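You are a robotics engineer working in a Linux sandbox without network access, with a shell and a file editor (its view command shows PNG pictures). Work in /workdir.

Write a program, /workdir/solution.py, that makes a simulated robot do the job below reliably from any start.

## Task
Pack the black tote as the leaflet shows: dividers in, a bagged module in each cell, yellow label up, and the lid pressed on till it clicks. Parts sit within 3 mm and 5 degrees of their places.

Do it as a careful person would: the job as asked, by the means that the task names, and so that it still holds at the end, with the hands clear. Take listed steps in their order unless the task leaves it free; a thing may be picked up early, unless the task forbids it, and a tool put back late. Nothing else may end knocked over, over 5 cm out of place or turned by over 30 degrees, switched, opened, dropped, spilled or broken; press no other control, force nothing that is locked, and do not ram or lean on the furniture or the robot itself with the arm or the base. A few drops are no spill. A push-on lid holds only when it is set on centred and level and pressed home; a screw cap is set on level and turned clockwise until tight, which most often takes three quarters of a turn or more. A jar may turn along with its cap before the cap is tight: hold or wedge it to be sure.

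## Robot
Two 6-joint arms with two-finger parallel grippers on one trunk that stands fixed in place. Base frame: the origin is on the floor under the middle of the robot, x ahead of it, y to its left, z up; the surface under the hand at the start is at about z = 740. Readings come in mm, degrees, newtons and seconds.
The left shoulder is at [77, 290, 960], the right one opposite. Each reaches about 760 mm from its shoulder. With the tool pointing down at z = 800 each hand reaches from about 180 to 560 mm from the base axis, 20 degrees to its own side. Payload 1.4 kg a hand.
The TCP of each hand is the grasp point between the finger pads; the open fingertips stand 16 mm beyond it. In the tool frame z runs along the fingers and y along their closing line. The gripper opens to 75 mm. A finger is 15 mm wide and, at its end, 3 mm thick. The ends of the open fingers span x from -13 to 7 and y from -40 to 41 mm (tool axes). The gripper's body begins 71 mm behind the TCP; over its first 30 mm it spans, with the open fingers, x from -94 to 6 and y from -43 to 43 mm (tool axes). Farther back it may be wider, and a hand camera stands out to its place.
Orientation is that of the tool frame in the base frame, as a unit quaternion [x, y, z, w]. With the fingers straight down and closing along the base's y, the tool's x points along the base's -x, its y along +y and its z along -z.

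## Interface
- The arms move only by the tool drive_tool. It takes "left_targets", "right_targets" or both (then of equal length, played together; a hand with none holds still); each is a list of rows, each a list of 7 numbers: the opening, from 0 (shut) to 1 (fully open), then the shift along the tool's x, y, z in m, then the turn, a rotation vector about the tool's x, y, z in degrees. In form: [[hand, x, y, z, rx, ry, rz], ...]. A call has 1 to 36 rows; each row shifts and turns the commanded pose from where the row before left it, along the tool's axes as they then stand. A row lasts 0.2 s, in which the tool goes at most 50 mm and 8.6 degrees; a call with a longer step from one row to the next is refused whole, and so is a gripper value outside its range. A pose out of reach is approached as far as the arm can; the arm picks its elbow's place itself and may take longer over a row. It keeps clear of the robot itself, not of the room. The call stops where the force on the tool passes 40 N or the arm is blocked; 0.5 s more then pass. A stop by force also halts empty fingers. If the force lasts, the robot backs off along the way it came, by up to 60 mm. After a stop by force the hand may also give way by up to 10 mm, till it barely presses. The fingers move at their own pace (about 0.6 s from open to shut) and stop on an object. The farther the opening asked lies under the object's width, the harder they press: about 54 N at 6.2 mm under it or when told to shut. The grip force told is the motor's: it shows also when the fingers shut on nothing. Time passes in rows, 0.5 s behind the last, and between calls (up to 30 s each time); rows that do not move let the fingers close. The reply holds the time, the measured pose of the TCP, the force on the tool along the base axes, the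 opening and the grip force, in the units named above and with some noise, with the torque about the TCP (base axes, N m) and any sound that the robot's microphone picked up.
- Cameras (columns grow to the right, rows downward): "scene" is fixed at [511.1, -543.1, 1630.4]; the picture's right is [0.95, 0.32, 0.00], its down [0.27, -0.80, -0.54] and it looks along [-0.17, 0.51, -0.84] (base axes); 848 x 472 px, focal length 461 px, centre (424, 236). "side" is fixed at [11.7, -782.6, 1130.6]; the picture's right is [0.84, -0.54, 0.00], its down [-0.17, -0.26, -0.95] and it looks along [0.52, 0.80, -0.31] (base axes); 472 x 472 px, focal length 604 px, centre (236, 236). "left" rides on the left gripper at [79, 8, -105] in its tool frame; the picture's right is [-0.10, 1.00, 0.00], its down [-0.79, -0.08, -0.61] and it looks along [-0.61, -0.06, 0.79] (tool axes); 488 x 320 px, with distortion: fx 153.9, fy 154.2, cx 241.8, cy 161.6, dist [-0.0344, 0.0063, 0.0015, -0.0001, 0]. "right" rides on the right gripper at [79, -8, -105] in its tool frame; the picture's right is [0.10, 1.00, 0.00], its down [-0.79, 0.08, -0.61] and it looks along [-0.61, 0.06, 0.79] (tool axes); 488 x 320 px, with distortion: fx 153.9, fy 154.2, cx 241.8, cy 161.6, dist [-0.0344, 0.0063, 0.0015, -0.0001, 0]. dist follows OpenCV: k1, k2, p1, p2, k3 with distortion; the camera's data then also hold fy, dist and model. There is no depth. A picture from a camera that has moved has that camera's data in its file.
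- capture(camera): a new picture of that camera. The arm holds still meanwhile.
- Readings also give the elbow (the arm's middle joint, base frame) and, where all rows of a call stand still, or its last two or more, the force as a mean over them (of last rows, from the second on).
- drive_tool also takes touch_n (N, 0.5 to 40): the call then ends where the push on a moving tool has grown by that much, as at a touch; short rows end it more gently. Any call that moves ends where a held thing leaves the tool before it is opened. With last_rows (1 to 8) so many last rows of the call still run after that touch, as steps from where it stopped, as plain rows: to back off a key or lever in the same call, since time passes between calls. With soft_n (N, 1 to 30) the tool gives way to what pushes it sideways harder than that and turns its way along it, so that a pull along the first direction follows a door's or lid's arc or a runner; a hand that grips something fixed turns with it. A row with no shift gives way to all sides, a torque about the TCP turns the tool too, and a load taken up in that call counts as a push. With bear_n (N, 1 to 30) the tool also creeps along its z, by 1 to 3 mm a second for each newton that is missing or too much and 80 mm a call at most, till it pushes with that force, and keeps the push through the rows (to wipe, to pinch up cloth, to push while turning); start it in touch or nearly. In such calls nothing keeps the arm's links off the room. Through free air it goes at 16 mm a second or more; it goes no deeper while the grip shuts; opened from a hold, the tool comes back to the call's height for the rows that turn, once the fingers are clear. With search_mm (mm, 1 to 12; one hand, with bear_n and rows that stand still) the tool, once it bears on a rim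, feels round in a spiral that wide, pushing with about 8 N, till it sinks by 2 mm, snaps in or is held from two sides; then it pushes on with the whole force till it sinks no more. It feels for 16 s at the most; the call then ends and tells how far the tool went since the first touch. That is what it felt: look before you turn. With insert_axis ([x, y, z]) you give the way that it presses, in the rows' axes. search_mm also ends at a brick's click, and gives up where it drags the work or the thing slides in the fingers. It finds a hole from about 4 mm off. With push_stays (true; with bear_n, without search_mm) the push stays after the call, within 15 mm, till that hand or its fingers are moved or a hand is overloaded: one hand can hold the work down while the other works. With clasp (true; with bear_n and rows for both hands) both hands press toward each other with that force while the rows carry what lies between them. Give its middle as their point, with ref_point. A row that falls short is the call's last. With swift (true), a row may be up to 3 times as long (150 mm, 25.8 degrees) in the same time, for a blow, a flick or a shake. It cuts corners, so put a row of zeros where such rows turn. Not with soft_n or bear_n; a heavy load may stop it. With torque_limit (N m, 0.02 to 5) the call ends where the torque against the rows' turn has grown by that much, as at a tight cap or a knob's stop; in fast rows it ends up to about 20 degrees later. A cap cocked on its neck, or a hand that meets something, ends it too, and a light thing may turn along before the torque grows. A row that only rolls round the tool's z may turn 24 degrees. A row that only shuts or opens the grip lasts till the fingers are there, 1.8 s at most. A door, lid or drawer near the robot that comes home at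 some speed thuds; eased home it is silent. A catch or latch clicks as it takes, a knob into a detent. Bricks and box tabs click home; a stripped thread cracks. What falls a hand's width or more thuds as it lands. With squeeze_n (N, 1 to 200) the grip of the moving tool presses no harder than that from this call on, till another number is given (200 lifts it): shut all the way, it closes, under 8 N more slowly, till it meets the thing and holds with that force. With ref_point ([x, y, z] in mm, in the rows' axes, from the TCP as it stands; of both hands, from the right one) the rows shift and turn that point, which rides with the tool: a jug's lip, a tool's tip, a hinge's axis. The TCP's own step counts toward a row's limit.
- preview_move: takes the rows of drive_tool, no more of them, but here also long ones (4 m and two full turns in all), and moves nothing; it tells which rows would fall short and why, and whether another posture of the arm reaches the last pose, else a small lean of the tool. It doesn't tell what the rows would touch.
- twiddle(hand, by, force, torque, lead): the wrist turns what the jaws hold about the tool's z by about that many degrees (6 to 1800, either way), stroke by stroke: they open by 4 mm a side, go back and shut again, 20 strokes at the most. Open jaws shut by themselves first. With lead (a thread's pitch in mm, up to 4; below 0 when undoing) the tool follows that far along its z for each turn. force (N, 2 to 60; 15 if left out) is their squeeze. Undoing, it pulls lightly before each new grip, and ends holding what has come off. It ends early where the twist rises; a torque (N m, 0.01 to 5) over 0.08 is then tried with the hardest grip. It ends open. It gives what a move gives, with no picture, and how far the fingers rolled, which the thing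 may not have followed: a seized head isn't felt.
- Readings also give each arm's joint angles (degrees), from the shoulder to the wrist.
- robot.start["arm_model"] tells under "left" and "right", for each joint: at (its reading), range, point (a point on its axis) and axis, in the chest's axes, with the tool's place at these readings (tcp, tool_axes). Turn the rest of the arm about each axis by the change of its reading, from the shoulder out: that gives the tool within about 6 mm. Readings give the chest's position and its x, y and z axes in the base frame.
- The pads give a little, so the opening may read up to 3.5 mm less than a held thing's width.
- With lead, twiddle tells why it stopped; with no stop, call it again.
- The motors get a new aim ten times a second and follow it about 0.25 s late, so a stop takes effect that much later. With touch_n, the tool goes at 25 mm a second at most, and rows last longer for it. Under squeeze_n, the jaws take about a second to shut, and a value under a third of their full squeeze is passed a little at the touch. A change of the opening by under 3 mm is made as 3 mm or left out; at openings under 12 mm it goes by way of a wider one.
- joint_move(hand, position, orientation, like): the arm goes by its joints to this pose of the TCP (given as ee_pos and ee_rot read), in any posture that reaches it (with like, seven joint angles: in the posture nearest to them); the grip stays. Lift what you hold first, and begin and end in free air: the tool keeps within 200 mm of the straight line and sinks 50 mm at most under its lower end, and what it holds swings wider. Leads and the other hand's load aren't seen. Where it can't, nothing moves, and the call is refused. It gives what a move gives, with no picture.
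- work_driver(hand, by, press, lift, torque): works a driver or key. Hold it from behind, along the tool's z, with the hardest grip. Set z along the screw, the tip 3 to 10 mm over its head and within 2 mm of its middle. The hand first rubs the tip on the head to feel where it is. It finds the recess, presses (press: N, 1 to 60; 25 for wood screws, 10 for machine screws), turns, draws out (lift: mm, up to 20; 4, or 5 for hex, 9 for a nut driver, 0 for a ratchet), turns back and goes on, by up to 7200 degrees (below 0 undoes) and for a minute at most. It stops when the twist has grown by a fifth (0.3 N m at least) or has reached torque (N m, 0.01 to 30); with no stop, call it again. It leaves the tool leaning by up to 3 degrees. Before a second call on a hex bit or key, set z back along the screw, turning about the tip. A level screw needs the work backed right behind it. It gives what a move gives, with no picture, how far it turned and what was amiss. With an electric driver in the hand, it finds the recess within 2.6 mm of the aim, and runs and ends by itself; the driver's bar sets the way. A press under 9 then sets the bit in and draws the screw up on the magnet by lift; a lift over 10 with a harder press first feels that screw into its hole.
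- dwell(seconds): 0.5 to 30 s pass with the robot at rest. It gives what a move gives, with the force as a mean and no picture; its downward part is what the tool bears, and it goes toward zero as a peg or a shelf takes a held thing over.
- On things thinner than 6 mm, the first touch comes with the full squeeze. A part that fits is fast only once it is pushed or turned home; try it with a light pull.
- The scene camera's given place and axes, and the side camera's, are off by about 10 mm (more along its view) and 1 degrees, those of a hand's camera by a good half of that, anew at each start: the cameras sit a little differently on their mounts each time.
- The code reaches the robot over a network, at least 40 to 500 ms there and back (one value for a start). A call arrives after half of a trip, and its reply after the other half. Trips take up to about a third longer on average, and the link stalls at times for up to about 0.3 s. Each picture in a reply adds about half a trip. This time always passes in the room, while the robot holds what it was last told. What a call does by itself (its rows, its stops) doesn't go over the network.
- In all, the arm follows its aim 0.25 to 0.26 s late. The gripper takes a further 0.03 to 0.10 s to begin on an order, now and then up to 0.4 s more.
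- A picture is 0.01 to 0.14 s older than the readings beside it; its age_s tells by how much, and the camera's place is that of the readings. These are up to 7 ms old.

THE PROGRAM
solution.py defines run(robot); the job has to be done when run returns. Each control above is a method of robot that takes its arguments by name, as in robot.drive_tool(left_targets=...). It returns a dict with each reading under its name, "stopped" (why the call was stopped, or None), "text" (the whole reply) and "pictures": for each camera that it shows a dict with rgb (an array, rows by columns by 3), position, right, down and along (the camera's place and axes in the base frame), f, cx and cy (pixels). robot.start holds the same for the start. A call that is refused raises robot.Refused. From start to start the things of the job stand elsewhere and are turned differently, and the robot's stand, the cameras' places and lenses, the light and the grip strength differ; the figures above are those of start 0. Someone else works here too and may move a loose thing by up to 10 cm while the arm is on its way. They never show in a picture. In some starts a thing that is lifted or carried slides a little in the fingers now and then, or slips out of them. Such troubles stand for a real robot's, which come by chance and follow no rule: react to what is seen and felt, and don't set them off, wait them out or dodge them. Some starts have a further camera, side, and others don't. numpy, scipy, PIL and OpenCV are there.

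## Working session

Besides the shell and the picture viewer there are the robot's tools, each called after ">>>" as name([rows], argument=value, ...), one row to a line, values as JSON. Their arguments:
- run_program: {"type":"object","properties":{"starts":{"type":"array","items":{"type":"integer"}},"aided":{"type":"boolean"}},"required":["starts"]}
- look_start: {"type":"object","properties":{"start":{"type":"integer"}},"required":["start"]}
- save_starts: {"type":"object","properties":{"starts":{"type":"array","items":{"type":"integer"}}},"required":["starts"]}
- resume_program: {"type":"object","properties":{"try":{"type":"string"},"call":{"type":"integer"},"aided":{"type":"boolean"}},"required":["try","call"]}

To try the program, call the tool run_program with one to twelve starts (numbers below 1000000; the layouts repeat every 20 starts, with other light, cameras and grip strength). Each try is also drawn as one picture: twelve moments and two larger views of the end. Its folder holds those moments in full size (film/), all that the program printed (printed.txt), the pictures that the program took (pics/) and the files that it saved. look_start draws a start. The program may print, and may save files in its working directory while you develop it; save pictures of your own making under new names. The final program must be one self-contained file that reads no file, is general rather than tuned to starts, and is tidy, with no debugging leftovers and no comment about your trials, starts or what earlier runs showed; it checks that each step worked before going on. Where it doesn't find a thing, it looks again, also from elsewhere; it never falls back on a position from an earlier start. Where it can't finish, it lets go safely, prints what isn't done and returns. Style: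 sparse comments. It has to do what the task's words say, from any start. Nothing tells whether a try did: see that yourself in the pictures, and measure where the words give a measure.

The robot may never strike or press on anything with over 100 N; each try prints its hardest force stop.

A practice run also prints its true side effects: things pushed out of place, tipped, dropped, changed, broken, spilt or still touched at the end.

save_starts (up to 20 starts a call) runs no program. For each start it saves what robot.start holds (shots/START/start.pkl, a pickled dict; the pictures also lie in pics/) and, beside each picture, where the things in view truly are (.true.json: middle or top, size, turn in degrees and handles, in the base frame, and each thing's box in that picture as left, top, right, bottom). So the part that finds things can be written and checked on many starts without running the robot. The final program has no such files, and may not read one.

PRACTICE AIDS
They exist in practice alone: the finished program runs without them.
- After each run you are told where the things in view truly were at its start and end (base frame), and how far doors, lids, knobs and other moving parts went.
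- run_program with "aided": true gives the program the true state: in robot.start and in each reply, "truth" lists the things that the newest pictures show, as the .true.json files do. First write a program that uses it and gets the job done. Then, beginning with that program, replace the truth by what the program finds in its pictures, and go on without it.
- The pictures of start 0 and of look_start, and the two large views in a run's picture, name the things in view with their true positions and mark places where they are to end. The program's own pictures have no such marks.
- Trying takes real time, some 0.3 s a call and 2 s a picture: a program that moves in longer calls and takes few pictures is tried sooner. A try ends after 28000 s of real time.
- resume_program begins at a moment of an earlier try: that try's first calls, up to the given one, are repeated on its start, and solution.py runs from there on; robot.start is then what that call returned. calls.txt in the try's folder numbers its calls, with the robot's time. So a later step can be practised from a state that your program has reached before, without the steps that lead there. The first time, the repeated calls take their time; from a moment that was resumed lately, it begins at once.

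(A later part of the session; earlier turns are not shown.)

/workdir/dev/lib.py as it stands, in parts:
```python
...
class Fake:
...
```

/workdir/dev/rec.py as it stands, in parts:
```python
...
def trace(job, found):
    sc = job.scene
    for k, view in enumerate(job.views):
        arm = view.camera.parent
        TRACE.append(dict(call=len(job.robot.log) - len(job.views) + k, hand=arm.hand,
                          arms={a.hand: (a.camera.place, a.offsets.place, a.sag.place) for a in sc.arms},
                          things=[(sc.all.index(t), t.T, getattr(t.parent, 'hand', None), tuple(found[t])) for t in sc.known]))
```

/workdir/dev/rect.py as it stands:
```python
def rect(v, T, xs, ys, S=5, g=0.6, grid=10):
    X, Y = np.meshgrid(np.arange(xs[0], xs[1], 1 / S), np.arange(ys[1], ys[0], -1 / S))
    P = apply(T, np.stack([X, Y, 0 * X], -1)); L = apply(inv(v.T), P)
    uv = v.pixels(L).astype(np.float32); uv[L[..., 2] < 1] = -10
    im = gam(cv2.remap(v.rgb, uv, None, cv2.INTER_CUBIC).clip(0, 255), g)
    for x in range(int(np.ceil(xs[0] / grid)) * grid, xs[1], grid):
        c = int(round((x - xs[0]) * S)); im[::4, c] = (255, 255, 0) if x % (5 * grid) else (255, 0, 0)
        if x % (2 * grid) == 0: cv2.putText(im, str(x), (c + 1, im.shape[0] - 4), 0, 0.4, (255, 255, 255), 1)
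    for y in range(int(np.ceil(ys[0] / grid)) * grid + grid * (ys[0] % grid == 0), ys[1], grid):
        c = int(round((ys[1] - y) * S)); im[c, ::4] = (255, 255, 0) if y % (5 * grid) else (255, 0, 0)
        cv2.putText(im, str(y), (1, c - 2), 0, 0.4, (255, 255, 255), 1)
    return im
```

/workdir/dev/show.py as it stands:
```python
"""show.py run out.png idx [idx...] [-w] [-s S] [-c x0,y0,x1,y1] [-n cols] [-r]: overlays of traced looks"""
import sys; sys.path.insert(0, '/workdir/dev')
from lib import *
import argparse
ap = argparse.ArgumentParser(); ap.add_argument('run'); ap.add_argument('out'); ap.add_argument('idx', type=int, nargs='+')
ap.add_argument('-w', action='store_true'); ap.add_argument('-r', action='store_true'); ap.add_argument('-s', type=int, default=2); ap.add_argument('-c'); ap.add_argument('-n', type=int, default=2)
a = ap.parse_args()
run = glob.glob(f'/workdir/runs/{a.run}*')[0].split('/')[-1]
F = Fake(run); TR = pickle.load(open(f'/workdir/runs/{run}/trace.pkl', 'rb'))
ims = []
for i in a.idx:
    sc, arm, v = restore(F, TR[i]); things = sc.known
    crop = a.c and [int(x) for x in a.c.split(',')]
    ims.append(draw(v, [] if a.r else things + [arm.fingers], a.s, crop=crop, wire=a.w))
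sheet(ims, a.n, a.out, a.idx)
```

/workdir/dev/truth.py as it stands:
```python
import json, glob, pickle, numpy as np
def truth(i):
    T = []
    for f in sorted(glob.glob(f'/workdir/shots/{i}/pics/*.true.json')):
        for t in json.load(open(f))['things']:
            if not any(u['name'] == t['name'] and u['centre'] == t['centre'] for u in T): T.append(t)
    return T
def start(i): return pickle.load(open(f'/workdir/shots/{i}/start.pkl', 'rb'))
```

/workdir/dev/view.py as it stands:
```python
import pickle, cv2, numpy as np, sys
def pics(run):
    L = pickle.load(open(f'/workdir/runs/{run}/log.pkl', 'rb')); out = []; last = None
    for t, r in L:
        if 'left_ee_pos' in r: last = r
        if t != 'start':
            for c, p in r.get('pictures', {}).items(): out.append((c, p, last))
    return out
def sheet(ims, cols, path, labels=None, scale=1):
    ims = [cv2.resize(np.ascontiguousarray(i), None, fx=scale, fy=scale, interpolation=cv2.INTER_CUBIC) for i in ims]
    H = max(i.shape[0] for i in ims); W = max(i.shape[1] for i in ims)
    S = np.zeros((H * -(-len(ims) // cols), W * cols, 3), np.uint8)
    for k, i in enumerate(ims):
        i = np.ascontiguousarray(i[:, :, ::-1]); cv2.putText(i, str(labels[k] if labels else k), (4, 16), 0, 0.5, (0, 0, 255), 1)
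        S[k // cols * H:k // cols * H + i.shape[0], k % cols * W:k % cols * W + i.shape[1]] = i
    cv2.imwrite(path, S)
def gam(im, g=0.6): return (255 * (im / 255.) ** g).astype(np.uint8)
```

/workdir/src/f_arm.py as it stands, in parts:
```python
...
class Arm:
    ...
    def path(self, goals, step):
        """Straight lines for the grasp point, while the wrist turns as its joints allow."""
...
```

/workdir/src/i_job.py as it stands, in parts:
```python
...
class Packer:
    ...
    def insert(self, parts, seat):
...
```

```bash
cd /workdir; grep -v '  low' runs/010_start7/log.txt | cut -c1-130 | grep -v 'at part\|search'| head -90; grep -B14 -A3 'Traceback' runs/010_start7/log.txt | cut -c1-130; python3 dev/err.py 010 | awk 'NR%2==1' | cut -c1-110
```

```text
p3 plan short divider left pitch,offset,lean,tilt (10,0,0.00,0.00)
p5 gripped 2.30 51.20 [1.5 -1.2 0.2] [0.3 -0.9 0.4 0.5 0.3 0.1]
p5 watch right (8,0)
p5 slid? [-3.8 -0.0 -0.9 0.0 0.6 -0.0] (57,60) (56,63)
p7 held (57,60) (152,261) off [0.4 -1.0 84.9 0.5 -1.3 0.0]
p7 slid? [-2.8 -0.0 -1.9 0.0 2.7 -0.0] (61,61) (60,64)
p9 held (61,61) (151,266) off [-0.8 -0.6 66.2 0.4 0.1 -0.1]
p9 slid? [-6.6 0.0 1.1 -0.1 7.0 -0.1] (41,49) (40,57)
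p11 held (41,49) (151,286) off [0.2 1.2 36.9 0.1 -0.2 -0.1]
p11 release True 747.00 [-0.3 -0.8 0.9 -0.1 0.0 -0.1] [-0.4 0.5 1.6]
p13 PLACED short divider (49,55) [-0.4 0.2 1.4 0.1 0.0 -0.1]
p13 plan long divider left pitch,offset,lean,tilt (10,-28,0.00,0.00)
p15 gripped 2.00 51.00 [0.3 0.1 1.2] [-0.2 -0.4 0.3 0.2 -0.1 -0.2]
p15 slid? [2.3 -0.0 -0.6 0.0 0.2 0.0] (51,71) (56,69)
p17 held (56,69) (127,227) off [1.0 1.5 89.2 1.2 -0.4 0.4]
p17 slid? [-0.1 -0.0 -1.5 0.0 -0.4 0.0] (58,66) (59,66)
p19 held (58,66) (106,204) off [0.5 -0.7 69.9 -0.2 0.0 -0.2]
p19 slid? [-1.9 -0.0 -1.2 0.0 0.8 -0.0] (64,69) (62,71)
p21 held (64,69) (133,217) off [-0.4 -0.1 39.7 0.1 -0.1 -0.2]
p21 release True 747.00 [-0.1 -0.1 1.1 -0.1 -0.1 0.0] [-0.5 0.9 1.8]
p23 PLACED long divider (61,62) [0.3 -0.3 2.3 0.2 0.0 -0.2]
p23 plan long divider left pitch,offset,lean,tilt (10,-28,0.00,0.00)
p25 gripped 2.00 51.20 [-0.1 -0.3 0.6] [0.2 -0.3 -0.2 -0.1 0.1 -0.1]
p25 slid? [2.3 -0.0 -0.9 0.0 -0.0 0.1] (66,77) (70,76)
p27 held (70,76) (127,207) off [1.6 0.1 85.9 1.2 0.4 -0.1]
p27 slid? [0.0 -0.0 -0.6 0.0 0.2 0.0] (55,60) (56,61)
p29 held (55,60) (132,206) off [0.3 -0.6 67.6 0.1 -0.0 -0.2]
p31 held (54,57) (132,218) off [-0.6 -0.0 39.5 -0.0 -0.3 -0.1]
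p31 release True 747.00 [0.4 -0.5 1.1 -0.0 0.0 0.0] [-3.5 3.0 3.1]
p33 PLACED long divider (30,36) [0.1 -1.0 0.4 0.5 0.1 -0.1]
p33 plan long divider left pitch,offset,lean,tilt (10,-28,0.00,0.00)
p35 gripped 2.00 51.00 [0.3 0.0 0.9] [0.8 0.1 -1.1 0.2 -0.3 -0.1]
p35 slid? [0.3 -0.0 -1.3 0.0 0.8 0.0] (63,69) (66,73)
p37 held (63,69) (122,209) off [0.8 -0.2 85.7 0.9 0.0 -0.8]
p37 slid? [0.1 -0.0 -1.7 0.0 0.8 0.0] (56,67) (58,68)
p39 held (56,67) (108,210) off [0.9 -0.9 67.1 0.2 0.2 -0.1]
p39 slid? [0.7 -0.0 -0.3 0.0 -1.0 -0.0] (55,58) (53,58)
p41 held (55,58) (134,231) off [-1.6 -0.2 39.2 0.1 0.2 0.0]
p41 release True 747.00 [-0.2 0.1 1.1 -0.0 -0.0 0.0] [-0.4 1.2 5.6]
p43 PLACED long divider (33,33) [0.1 -0.9 0.7 0.4 0.2 -0.1]
p43 plan module right pitch,offset,lean,tilt (20,0,0.00,0.00)
p45 gripped 20.30 39.00 [-1.2 0.4 0.5] [-0.0 -0.6 -1.6 0.1 0.1 0.4]
p45 watch left (8,0)
p45 slid? [2.8 0.0 0.5 -0.0 -1.7 0.0] (53,76) (48,79)
p47 held (53,76) (158,217) off [-0.6 2.6 87.1 2.4 0.3 -0.5]
p47 slid? [2.3 -0.0 -3.0 0.0 -7.1 0.0] (58,79) (34,70)
p49 held (58,79) (162,219) off [-0.4 -0.8 68.7 1.1 0.1 0.2]
p49 slid? [12.3 0.0 0.1 0.0 -27.2 0.1] (37,61) (15,47)
p51 held (37,61) (175,226) off [-0.3 0.3 39.0 -0.0 -0.0 0.3]
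p51 release True 777.00 [-0.1 -0.2 31.7 0.0 0.1 -0.0] [2.5 1.8 0.3]
p53 PLACED module (63,76) [-0.2 0.5 1.4 -0.1 0.0 -0.0]
p53 plan module right pitch,offset,lean,tilt (20,0,0.00,0.00)
p55 gripped 20.30 38.70 [3.4 -0.6 0.8] [0.8 -0.0 -1.0 0.1 0.1 0.1]
p55 slid? [0.7 -0.0 -0.6 0.0 -1.5 -0.0] (57,77) (51,72)
p57 held (57,77) (120,213) off [3.1 1.7 83.1 0.5 -1.5 -0.7]
p57 slid? [2.5 -0.0 -1.8 0.0 -3.7 -0.0] (59,86) (44,82)
p59 held (59,86) (109,223) off [0.2 -0.8 65.3 -0.0 0.1 0.3]
p59 slid? [2.5 0.0 0.8 -0.1 -1.3 0.0] (41,65) (41,65)
p61 held (41,65) (161,239) off [1.6 0.9 39.7 0.0 0.1 -0.1]
p61 release True 765.00 [-0.1 -0.2 17.1 -0.1 -0.1 0.0] [-1.3 -1.0 0.4]
p63 PLACED module (55,87) [0.3 1.4 0.9 -0.7 0.1 0.4]
p63 plan module right pitch,offset,lean,tilt (10,0,0.00,0.00)
p65 gripped 20.30 38.90 [1.1 0.5 0.8] [-0.7 0.3 0.4 0.0 -0.1 -0.1]
p65 slid? [0.8 -0.0 -1.0 0.1 -1.6 -0.0] (64,78) (63,79)
p67 held (64,78) (109,212) off [4.4 4.7 85.7 1.4 -0.6 -0.3]
p67 slid? [3.2 -0.0 -2.1 0.1 -4.0 -0.0] (69,88) (55,93)
p69 held (69,88) (120,221) off [-0.3 -0.6 61.1 0.2 -0.1 0.1]
p69 slid? [0.3 0.0 -3.9 -0.0 1.9 -0.0] (20,58) (26,58)
p71 held (26,58) (142,234) off [1.6 2.1 31.8 0.1 2.0 -0.3]
p71 release True 759.00 [0.4 -0.8 12.2 -0.1 -0.2 -0.1] [4.4 3.8 1.2]
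p73 PLACED module (70,89) [-0.5 0.1 1.0 -0.1 0.0 -0.1]
p73 plan module right pitch,offset,lean,tilt (10,0,0.00,0.00)
p75 gripped 20.30 39.10 [1.0 -0.1 2.3] [-2.1 -1.4 -1.8 0.1 -0.4 -0.2]
p75 slid? [2.3 -0.0 -2.0 0.1 -3.9 0.0] (60,84) (54,86)
p77 held (60,84) (99,195) off [7.8 3.1 83.6 0.9 -0.8 0.2]
p77 slid? [0.9 -0.0 -1.3 0.1 -1.9 -0.0] (68,86) (70,90)
p79 held (68,86) (96,196) off [7.3 3.0 91.1 0.2 -1.7 -0.5]
p79 slid? [0.9 -0.0 -1.5 0.1 -1.5 -0.0] (67,86) (71,90)
p81 held (67,86) (77,196) off [7.2 3.1 91.4 0.3 -1.8 -0.6]
p81 Traceback (most recent call last):
  File "solution.py", line 1092, in run
    job.pack()
    ~~~~~~~~^^
  File "solution.py", line 1045, in pack
    self.insert(modules, along @ shift(x, y))
    ~~~~~~~~~~~^^^^^^^^^^^^^^^^^^^^^^^^^^^^^^
  File "solution.py", line 986, in insert
    raise Trouble('blocked')
<run_path>.Trouble: blocked

p77   low [-0.9 0.8 76.3 0.2 0.0 -0.2] [0.0 -0.6 1.0] 16.69
p77   low [-0.9 0.8 76.2 0.2 0.0 -0.2] [0.3 0.5 1.2] 24.59
p77   low [-0.9 0.8 76.2 0.2 0.0 -0.2] [0.3 -0.3 0.4] 32.59
p77   low [-1.1 1.0 76.1 0.3 0.1 -0.2] [0.4 -0.6 0.9] 40.50
p77 slid? [0.9 -0.0 -1.3 0.1 -1.9 -0.0] (68,86) (70,90)
p79 held (68,86) (96,196) off [7.3 3.0 91.1 0.2 -1.7 -0.5]
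p79   low [6.2 1.8 91.5 0.1 -1.7 -0.5] [2.2 -0.1 -3.1] 6.00
p79   low [6.2 1.8 91.5 0.1 -1.7 -0.5] [2.3 0.4 -3.7] 12.00
p79   low [6.2 1.8 91.5 0.1 -1.7 -0.5] [2.7 -1.1 -2.6] 18.00
p79   low [6.2 1.8 91.5 0.1 -1.7 -0.5] [1.9 -0.5 -3.3] 24.00
p79   low [6.2 1.8 91.5 0.1 -1.7 -0.5] [2.2 0.0 -3.4] 30.00
p79   low [6.2 1.8 91.5 0.1 -1.7 -0.5] [2.1 -0.2 -3.9] 36.00
p79 slid? [0.9 -0.0 -1.5 0.1 -1.5 -0.0] (67,86) (71,90)
p81 held (67,86) (77,196) off [7.2 3.1 91.4 0.3 -1.8 -0.6]
p81 Traceback (most recent call last):
  File "solution.py", line 1092, in run
    job.pack()
    ~~~~~~~~^^
6 l HELD short  d=[ 0.5 -0.6  1.9] yaw 0 tilt est 1 true 1 (np.int64(57), np.int64(60)) |  d=[ 2.6 -0.4  0. ] 
8 l HELD short  d=[ 1.  -0.9  1.2] yaw -0 tilt est 0 true 1 (np.int64(61), np.int64(61)) |  d=[ 2.8 -1.1  0. ]
10 l HELD short  d=[ 1.  -0.9  0.9] yaw -0 tilt est 0 true 0 (np.int64(41), np.int64(49)) |  d=[ 1.9 -1.1  0. 
16 l HELD long d d=[ 0.8 -2.9  1.2] yaw 0 tilt est 1 true 1 (np.int64(56), np.int64(69)) |  d=[ 1.9 -1.   0. ]
18 l HELD long d d=[ 1.2 -1.6  0.9] yaw -0 tilt est 0 true 1 (np.int64(58), np.int64(66)) |  d=[ 1.8 -1.   0. 
20 l HELD long d d=[ 0.7 -2.5  0.7] yaw -0 tilt est 0 true 0 (np.int64(64), np.int64(69)) |  d=[ 1.9 -1.   0. 
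26 l HELD long d d=[ 0.4 -2.4  0.9] yaw -0 tilt est 1 true 1 (np.int64(70), np.int64(76)) |  d=[ 1.8 -1.6  0. 
28 l HELD long d d=[ 0.1 -1.8  1.6] yaw -0 tilt est 0 true 1 (np.int64(55), np.int64(60)) |  d=[ 1.8 -1.6  0. 
30 l HELD long d d=[ 0.7 -1.9  1.5] yaw -0 tilt est 0 true 1 (np.int64(54), np.int64(57)) |  d=[ 1.8 -1.6  0. 
36 l HELD long d d=[ 1.2 -1.1  1.7] yaw 0 tilt est 1 true 1 (np.int64(63), np.int64(69)) |  d=[ 1.7 -1.2  0. ]
38 l HELD long d d=[ 0.8 -0.3  1.1] yaw -0 tilt est 0 true 1 (np.int64(56), np.int64(67)) |  d=[ 1.8 -1.2  0. 
40 l HELD long d d=[ 0.7 -0.8  1.2] yaw 0 tilt est 0 true 1 (np.int64(55), np.int64(58)) |  d=[ 1.9 -1.3  0. ]
46 r HELD bagged d=[4.  2.4 1.1] yaw 1 tilt est 2 true 3 (np.int64(53), np.int64(76)) |  d=[ 5.2  2.7 -0. ] ya
48 r HELD bagged d=[4.4 2.6 1.7] yaw 1 tilt est 1 true 2 (np.int64(58), np.int64(79)) |  d=[ 5.4  3.  -0. ] ya
50 r HELD bagged d=[3.9 3.7 1. ] yaw 1 tilt est 0 true 1 (np.int64(37), np.int64(61)) |  d=[ 5.2  3.2 -0. ] ya
56 r HELD bagged d=[4.1 3.9 1.1] yaw 1 tilt est 2 true 2 (np.int64(57), np.int64(77)) |  d=[ 5.7  4.3 -0. ] ya
58 r HELD bagged d=[5.  4.1 1.3] yaw 1 tilt est 0 true 0 (np.int64(59), np.int64(86)) |  d=[ 5.8  4.4 -0. ] ya
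60 r HELD bagged d=[4.7 4.8 0.7] yaw 0 tilt est 0 true 0 (np.int64(41), np.int64(65)) |  d=[ 5.8  4.5 -0. ] ya
66 r HELD bagged d=[4.6 3.8 1.7] yaw 1 tilt est 2 true 1 (np.int64(64), np.int64(78)) |  d=[ 5.5  4.2 -0. ] ya
68 r HELD bagged d=[4.  3.3 2.1] yaw 1 tilt est 0 true 1 (np.int64(69), np.int64(88)) |  d=[ 5.6  4.3 -0. ] ya
70 r HELD bagged d=[3.8 2.6 3.8] yaw 0 tilt est 2 true 3 (np.int64(26), np.int64(58)) |  d=[ 5.6  4.5 -0. ] ya
76 r HELD bagged d=[4.9 2.1 1.6] yaw 1 tilt est 1 true 2 (np.int64(60), np.int64(84)) |  d=[ 5.3  4.  -0. ] ya
78 r HELD bagged d=[4.4 2.  2.1] yaw 1 tilt est 2 true 2 (np.int64(68), np.int64(86)) |  d=[ 5.5  3.9 -0. ] ya
80 r HELD bagged d=[4.6 2.  1.4] yaw 1 tilt est 2 true 2 (np.int64(67), np.int64(86)) |  d=[ 5.6  3.8 -0. ] ya
82 l HELD bagged d=[4.8 1.9 1.4] yaw 1 tilt est 2 true 2 (np.int64(67), np.int64(85)) |  d=[ 5.8  3.6 -0. ] ya
```

```bash
cd /workdir && python3 - <<'EOF'
import sys; sys.path.insert(0,'/workdir/dev')
from lib import *
F=Fake('010_start7')
print(F.L[-9][1]['text'][:1500]); print([k for k in F.L[-9][1]])
EOF
sed -i 's/tuple(found\[t\])) for t/tuple(map(int, found[t]))) for t/' dev/rec.py; python3 dev/show.py 010 /tmp/a.png 18 19 78 79 -s 2 -n 2
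```

```text
t: 486.0
left_ee_pos: [285.6, 120.8, 877.2]
left_ee_rot: [-0.122, 0.983, 0.006, 0.133]
left_force: [-1.4, 1.7, 3.2]
left_wrist_torque: [-0.18, -0.35, 0.03]
left_finger_gap: 15.2
left_finger_force: 0.1
left_joint angles: [38.3, 4.4, 0.0, 123.1, 42.1, 101.4, 51.4]
left_elbow: [91.9, 275.1, 1222.9]
right_ee_pos: [389.9, 16.9, 891.8]
right_ee_rot: [-0.705, 0.706, 0.054, 0.041]
right_force: [1.9, -0.5, -3.3]
right_wrist_torque: [-0.22, 0.01, -0.09]
right_finger_gap: 20.3
right_finger_force: 38.9
right_joint angles: [45.4, 48.1, 0.0, 55.8, 71.4, 83.9, -44.2]
right_elbow: [212.0, -146.0, 1135.9]
right hand out of reach, approached as far as the arm can: row 1 (row 1: the arm would meet the other arm; short by 4.0 mm and 1.0 degrees)
right joints allow a turn about the tool's z of: [120.0, 0.0]
chest position: [0.0, -0.1, 960.0]
chest axes: [[1.0, 0.0, 0.0], [0.0, 1.0, 0.0], [0.0, 0.0, 1.0]]
['stopped', 'text', 't', 'left_ee_pos', 'left_ee_rot', 'left_force', 'left_wrist_torque', 'left_finger_gap', 'left_finger_force', 'left_joint angles', 'left_elbow', 'right_ee_pos', 'right_ee_rot', 'right_force', 'right_wrist_torque', 'right_finger_gap', 'right_finger_force', 'right_joint angles', 'right_elbow', 'right hand out of reach, approached as far as the arm can', "right joints allow a turn about the tool's z of", 'chest position', 'chest axes', 'truth', 'pictures']
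```

View /tmp/a.png

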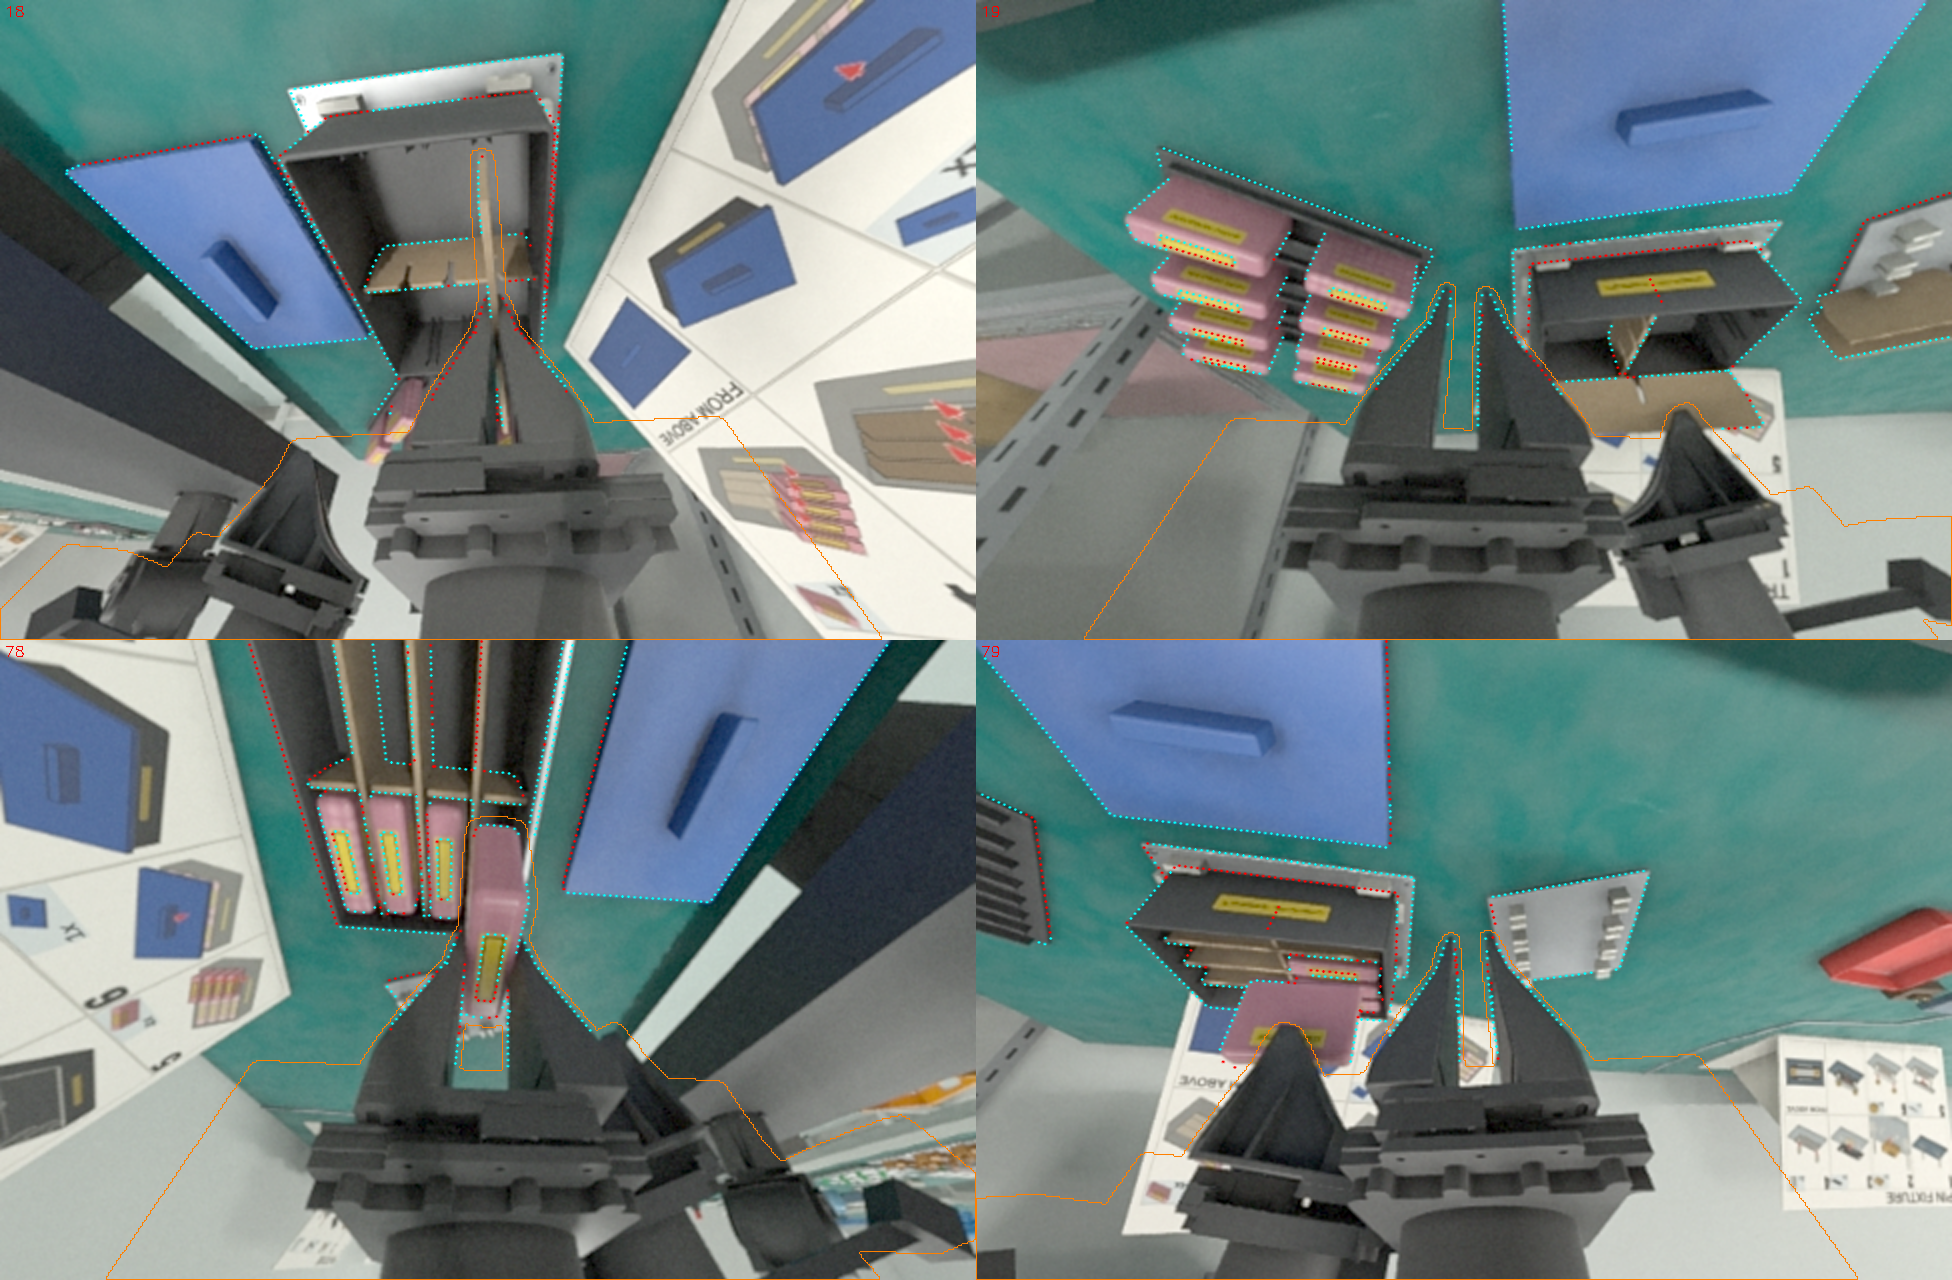

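```bash
cd /workdir && cat dev/ba.py | head -80; python3 dev/show.py 010 /tmp/a.png 79 -s 7 -c 65,90,235,215 -n 1; python3 dev/show.py 010 /tmp/b.png 78 -s 6 -c 115,0,305,215 -n 1; python3 -c "
import cv2,numpy as np
a=cv2.imread('/tmp/a.png');b=cv2.imread('/tmp/b.png');h=max(len(a),len(b))
cv2.imwrite('/tmp/a.png',np.hstack([np.pad(x,((0,h-len(x)),(0,0),(0,0))) for x in (a,b)]))"
```

```text
exec(open('/workdir/dev/lib.py').read()); exec(open('/workdir/dev/rect.py').read())
import scipy.sparse as sp
def gripper0(gap):
    S=[box((-94,8),48,(-160,-62),'black')]
    for s in (1,-1):
        S.append(Solid([(x,s*(gap/2+y),z) for x,y,z in [(7,0,17),(-9,0,17),(7,3,17),(-9,3,17),(7,0,-62),(7,26,-62),(-80,0,-62),(-80,26,-62)]],'black'))
    return S
def rounded(hx,hy,z0,z1,r,colour):
    c=r*(1-0.7071)*1.0
    pts=[]
    for a,b,d in [(0,r,r),(r,0,r),(r,r,0),(c,c,r),(c,r,c),(r,c,c)]:
        pts.append(corners(hx-a,hy-b,(z0+d,z1-d)))
    return Solid(np.vstack(pts),colour)
def bundle(views, make, par, sig, objsig, iters=4, reaches=(5,3,2,2), camsig=(8,8,8,4,4,4)):
    """make(par)->dict name->solids ; views: list of (view,pivot,things); things have .name, .T"""
    names=list(par); allth=list({id(t):t for v,pv,ths in views for t in ths}.values()); T0={id(t):t.T.copy() for t in allth}; p0=dict(par)
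    for reach in reaches:
        M=make(par); Mp=[make({**par,n:par[n]+0.02}) for n in names]
        for t in allth: t.solids=M[t.name]
        nv=len(views); no=len(allth); N=6*nv+6*no+len(names)
        H=np.zeros((N,N)); g=np.zeros(N); tot=[]
        for vi,(v,pv,ths) in enumerate(views):
            mount=inv(pv)@v.T
            for t in ths:
                oi=[id(x) for x in allth].index(id(t))
                full=t.solids
                for si,s in enumerate(full):
                    if not s.outline: continue
                    one=Thing([s],t.T)
                    P,Nn,C=outline(v,one,ths)
                    if not len(P): continue
                    uv=v.project(apply(t.T,P)); off,w=find_edges(v,uv,Nn,C,reach)
                    miss,rates=Fit.residuals(v,t,P,Nn,uv+off[:,None]*Nn,mount)
                    a,b=s.ends[:,0],s.ends[:,1]
                    tt=np.clip(((P[:,None]-a)*(b-a)).sum(2)/((b-a)**2).sum(1),0,1)
                    e=np.linalg.norm(a+tt[...,None]*(b-a)-P[:,None],axis=2).argmin(1); tt=tt[np.arange(len(P)),e][:,None]
                    Jp=np.zeros((len(P),len(names)))
                    for j,m in enumerate(Mp):
                        Q=m[t.name][si].points
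                        mv=lambda X:Q[np.linalg.norm(X[:,None]-Q,axis=2).argmin(1)]-X
                        Jp[:,j]=((mv(a[e])*(1-tt)+mv(b[e])*tt)*rates[:,6:9]).sum(1)/0.02
                    sc=max(0.5,reach*0.25); w=w/(1+(miss/sc)**2)**2/(2*sc)**2
                    cols=np.r_[6*vi:6*vi+6,6*nv+6*oi:6*nv+6*oi+6,6*nv+6*no:N]
                    J=np.hstack([rates,Jp]); H[np.ix_(cols,cols)]+=J.T@(J*w[:,None]); g[cols]+=J.T@(w*miss)
                    tot+=list(miss[w>0.05])
        s=np.r_[np.tile(camsig,nv),np.concatenate([objsig[t.name] for t in allth]),[sig[n] for n in names]]+1e-4
        x0=np.r_[np.zeros(6*nv),np.concatenate([twist(inv(T0[id(t)])@t.T) for t in allth]),[par[n]-p0[n] for n in names]]
        Hh=H+np.diag(1/s**2); dx=np.linalg.solve(Hh,g-x0/s**2); sd=np.sqrt(np.diag(np.linalg.inv(Hh)))
        for vi,(v,pv,ths) in enumerate(views): v.T=pv@pose(*dx[6*vi:6*vi+6].reshape(2,3))@inv(pv)@v.T
        for oi,t in enumerate(allth): t.T=t.T@pose(*dx[6*nv+6*oi:6*nv+6*oi+6].reshape(2,3))
        for j,n in enumerate(names): par[n]+=dx[6*nv+6*no+j]
        print('rms',np.std(tot).round(3),len(tot))
    print({n:'%.2f+-%.2f'%(par[n],sd[6*nv+6*no+j]) for j,n in enumerate(names)})
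    return sd[:6*nv].reshape(-1,6)
def make(p):
    def div(h,hb): return [Solid(np.vstack([corners(h,p['dt'],(p['dz'],p['dh'])),corners(hb,p['dt'],(0,1e-3))[::2]]),'card')]
    return {'black tote':[box(p['tx'],p['ty'],(3,71),'black'),box(p['px'],p['py'],(0,3),'grey')],
     'blue lid':[box(p['lx'],p['ly'],(0,p['lh']),'blue'),box(30,5,(p['lh'],37),'blue',outline=False)],
     'bag holder':[box(p['bx'],p['by'],(0,5),'black')],
     'divider holder':[box(p['hx'],p['hy'],(0,6),'grey')]+[box((x-7,x+7),(y-8,y+8),(6,22),'grey',outline=False) for x in (-43,43) for y in (-54,-18,18,54)],
     'bagged module':[rounded(p['mx'],p['my'],5,p['mz'],p['mr'],'bag'),box(p['yx'],p['yy'],(p['mz']-0.01,p['mz']+0.05),'yellow')],
     'long divider':div(p['dl'],p['dlb']),'short divider':div(p['ds'],p['dsb'])}
par=dict(tx=92.5,ty=63.5,px=107.5,py=78.5,lx=96,ly=67,lh=12,bx=102,by=102,hx=70,hy=74,mx=39,my=10.5,mz=63,mr=4,yx=24,yy=5.5,dt=1.5,dz=25,dh=52,dl=88.5,dlb=84,ds=59.5,dsb=55)
sig={k:2. for k in par}; sig['dz']=6; sig['tx']=0.2
objsig={'black tote':[.3,.3,0,0,0,.1],'blue lid':[.4,.4,0,0,0,.4],'bag holder':[.4,.4,0,0,0,.4],'divider holder':[.4,.4,0,0,0,.4],'bagged module':[.4,.4,0,0.1,0,.4],'long divider':[.5,2,0,4,0,.4],'short divider':[.5,2,0,4,0,.4]}
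def world(i,M):
    out=[]
    for t in truth(i):
        if t['name'] in M:
            T=shift(*t['centre'][:2],740)@turn(z=t['yaw'])
            if 'divider' in t['name'] and 'holder' not in t['name']:
                a=3.5 if 'short' in t['name'] else -3
                T=T@shift(z=32)@turn(x=a)@shift(z=-26)
            out.append(Thing(M[t['name']],T,t['name']))
    return out
```

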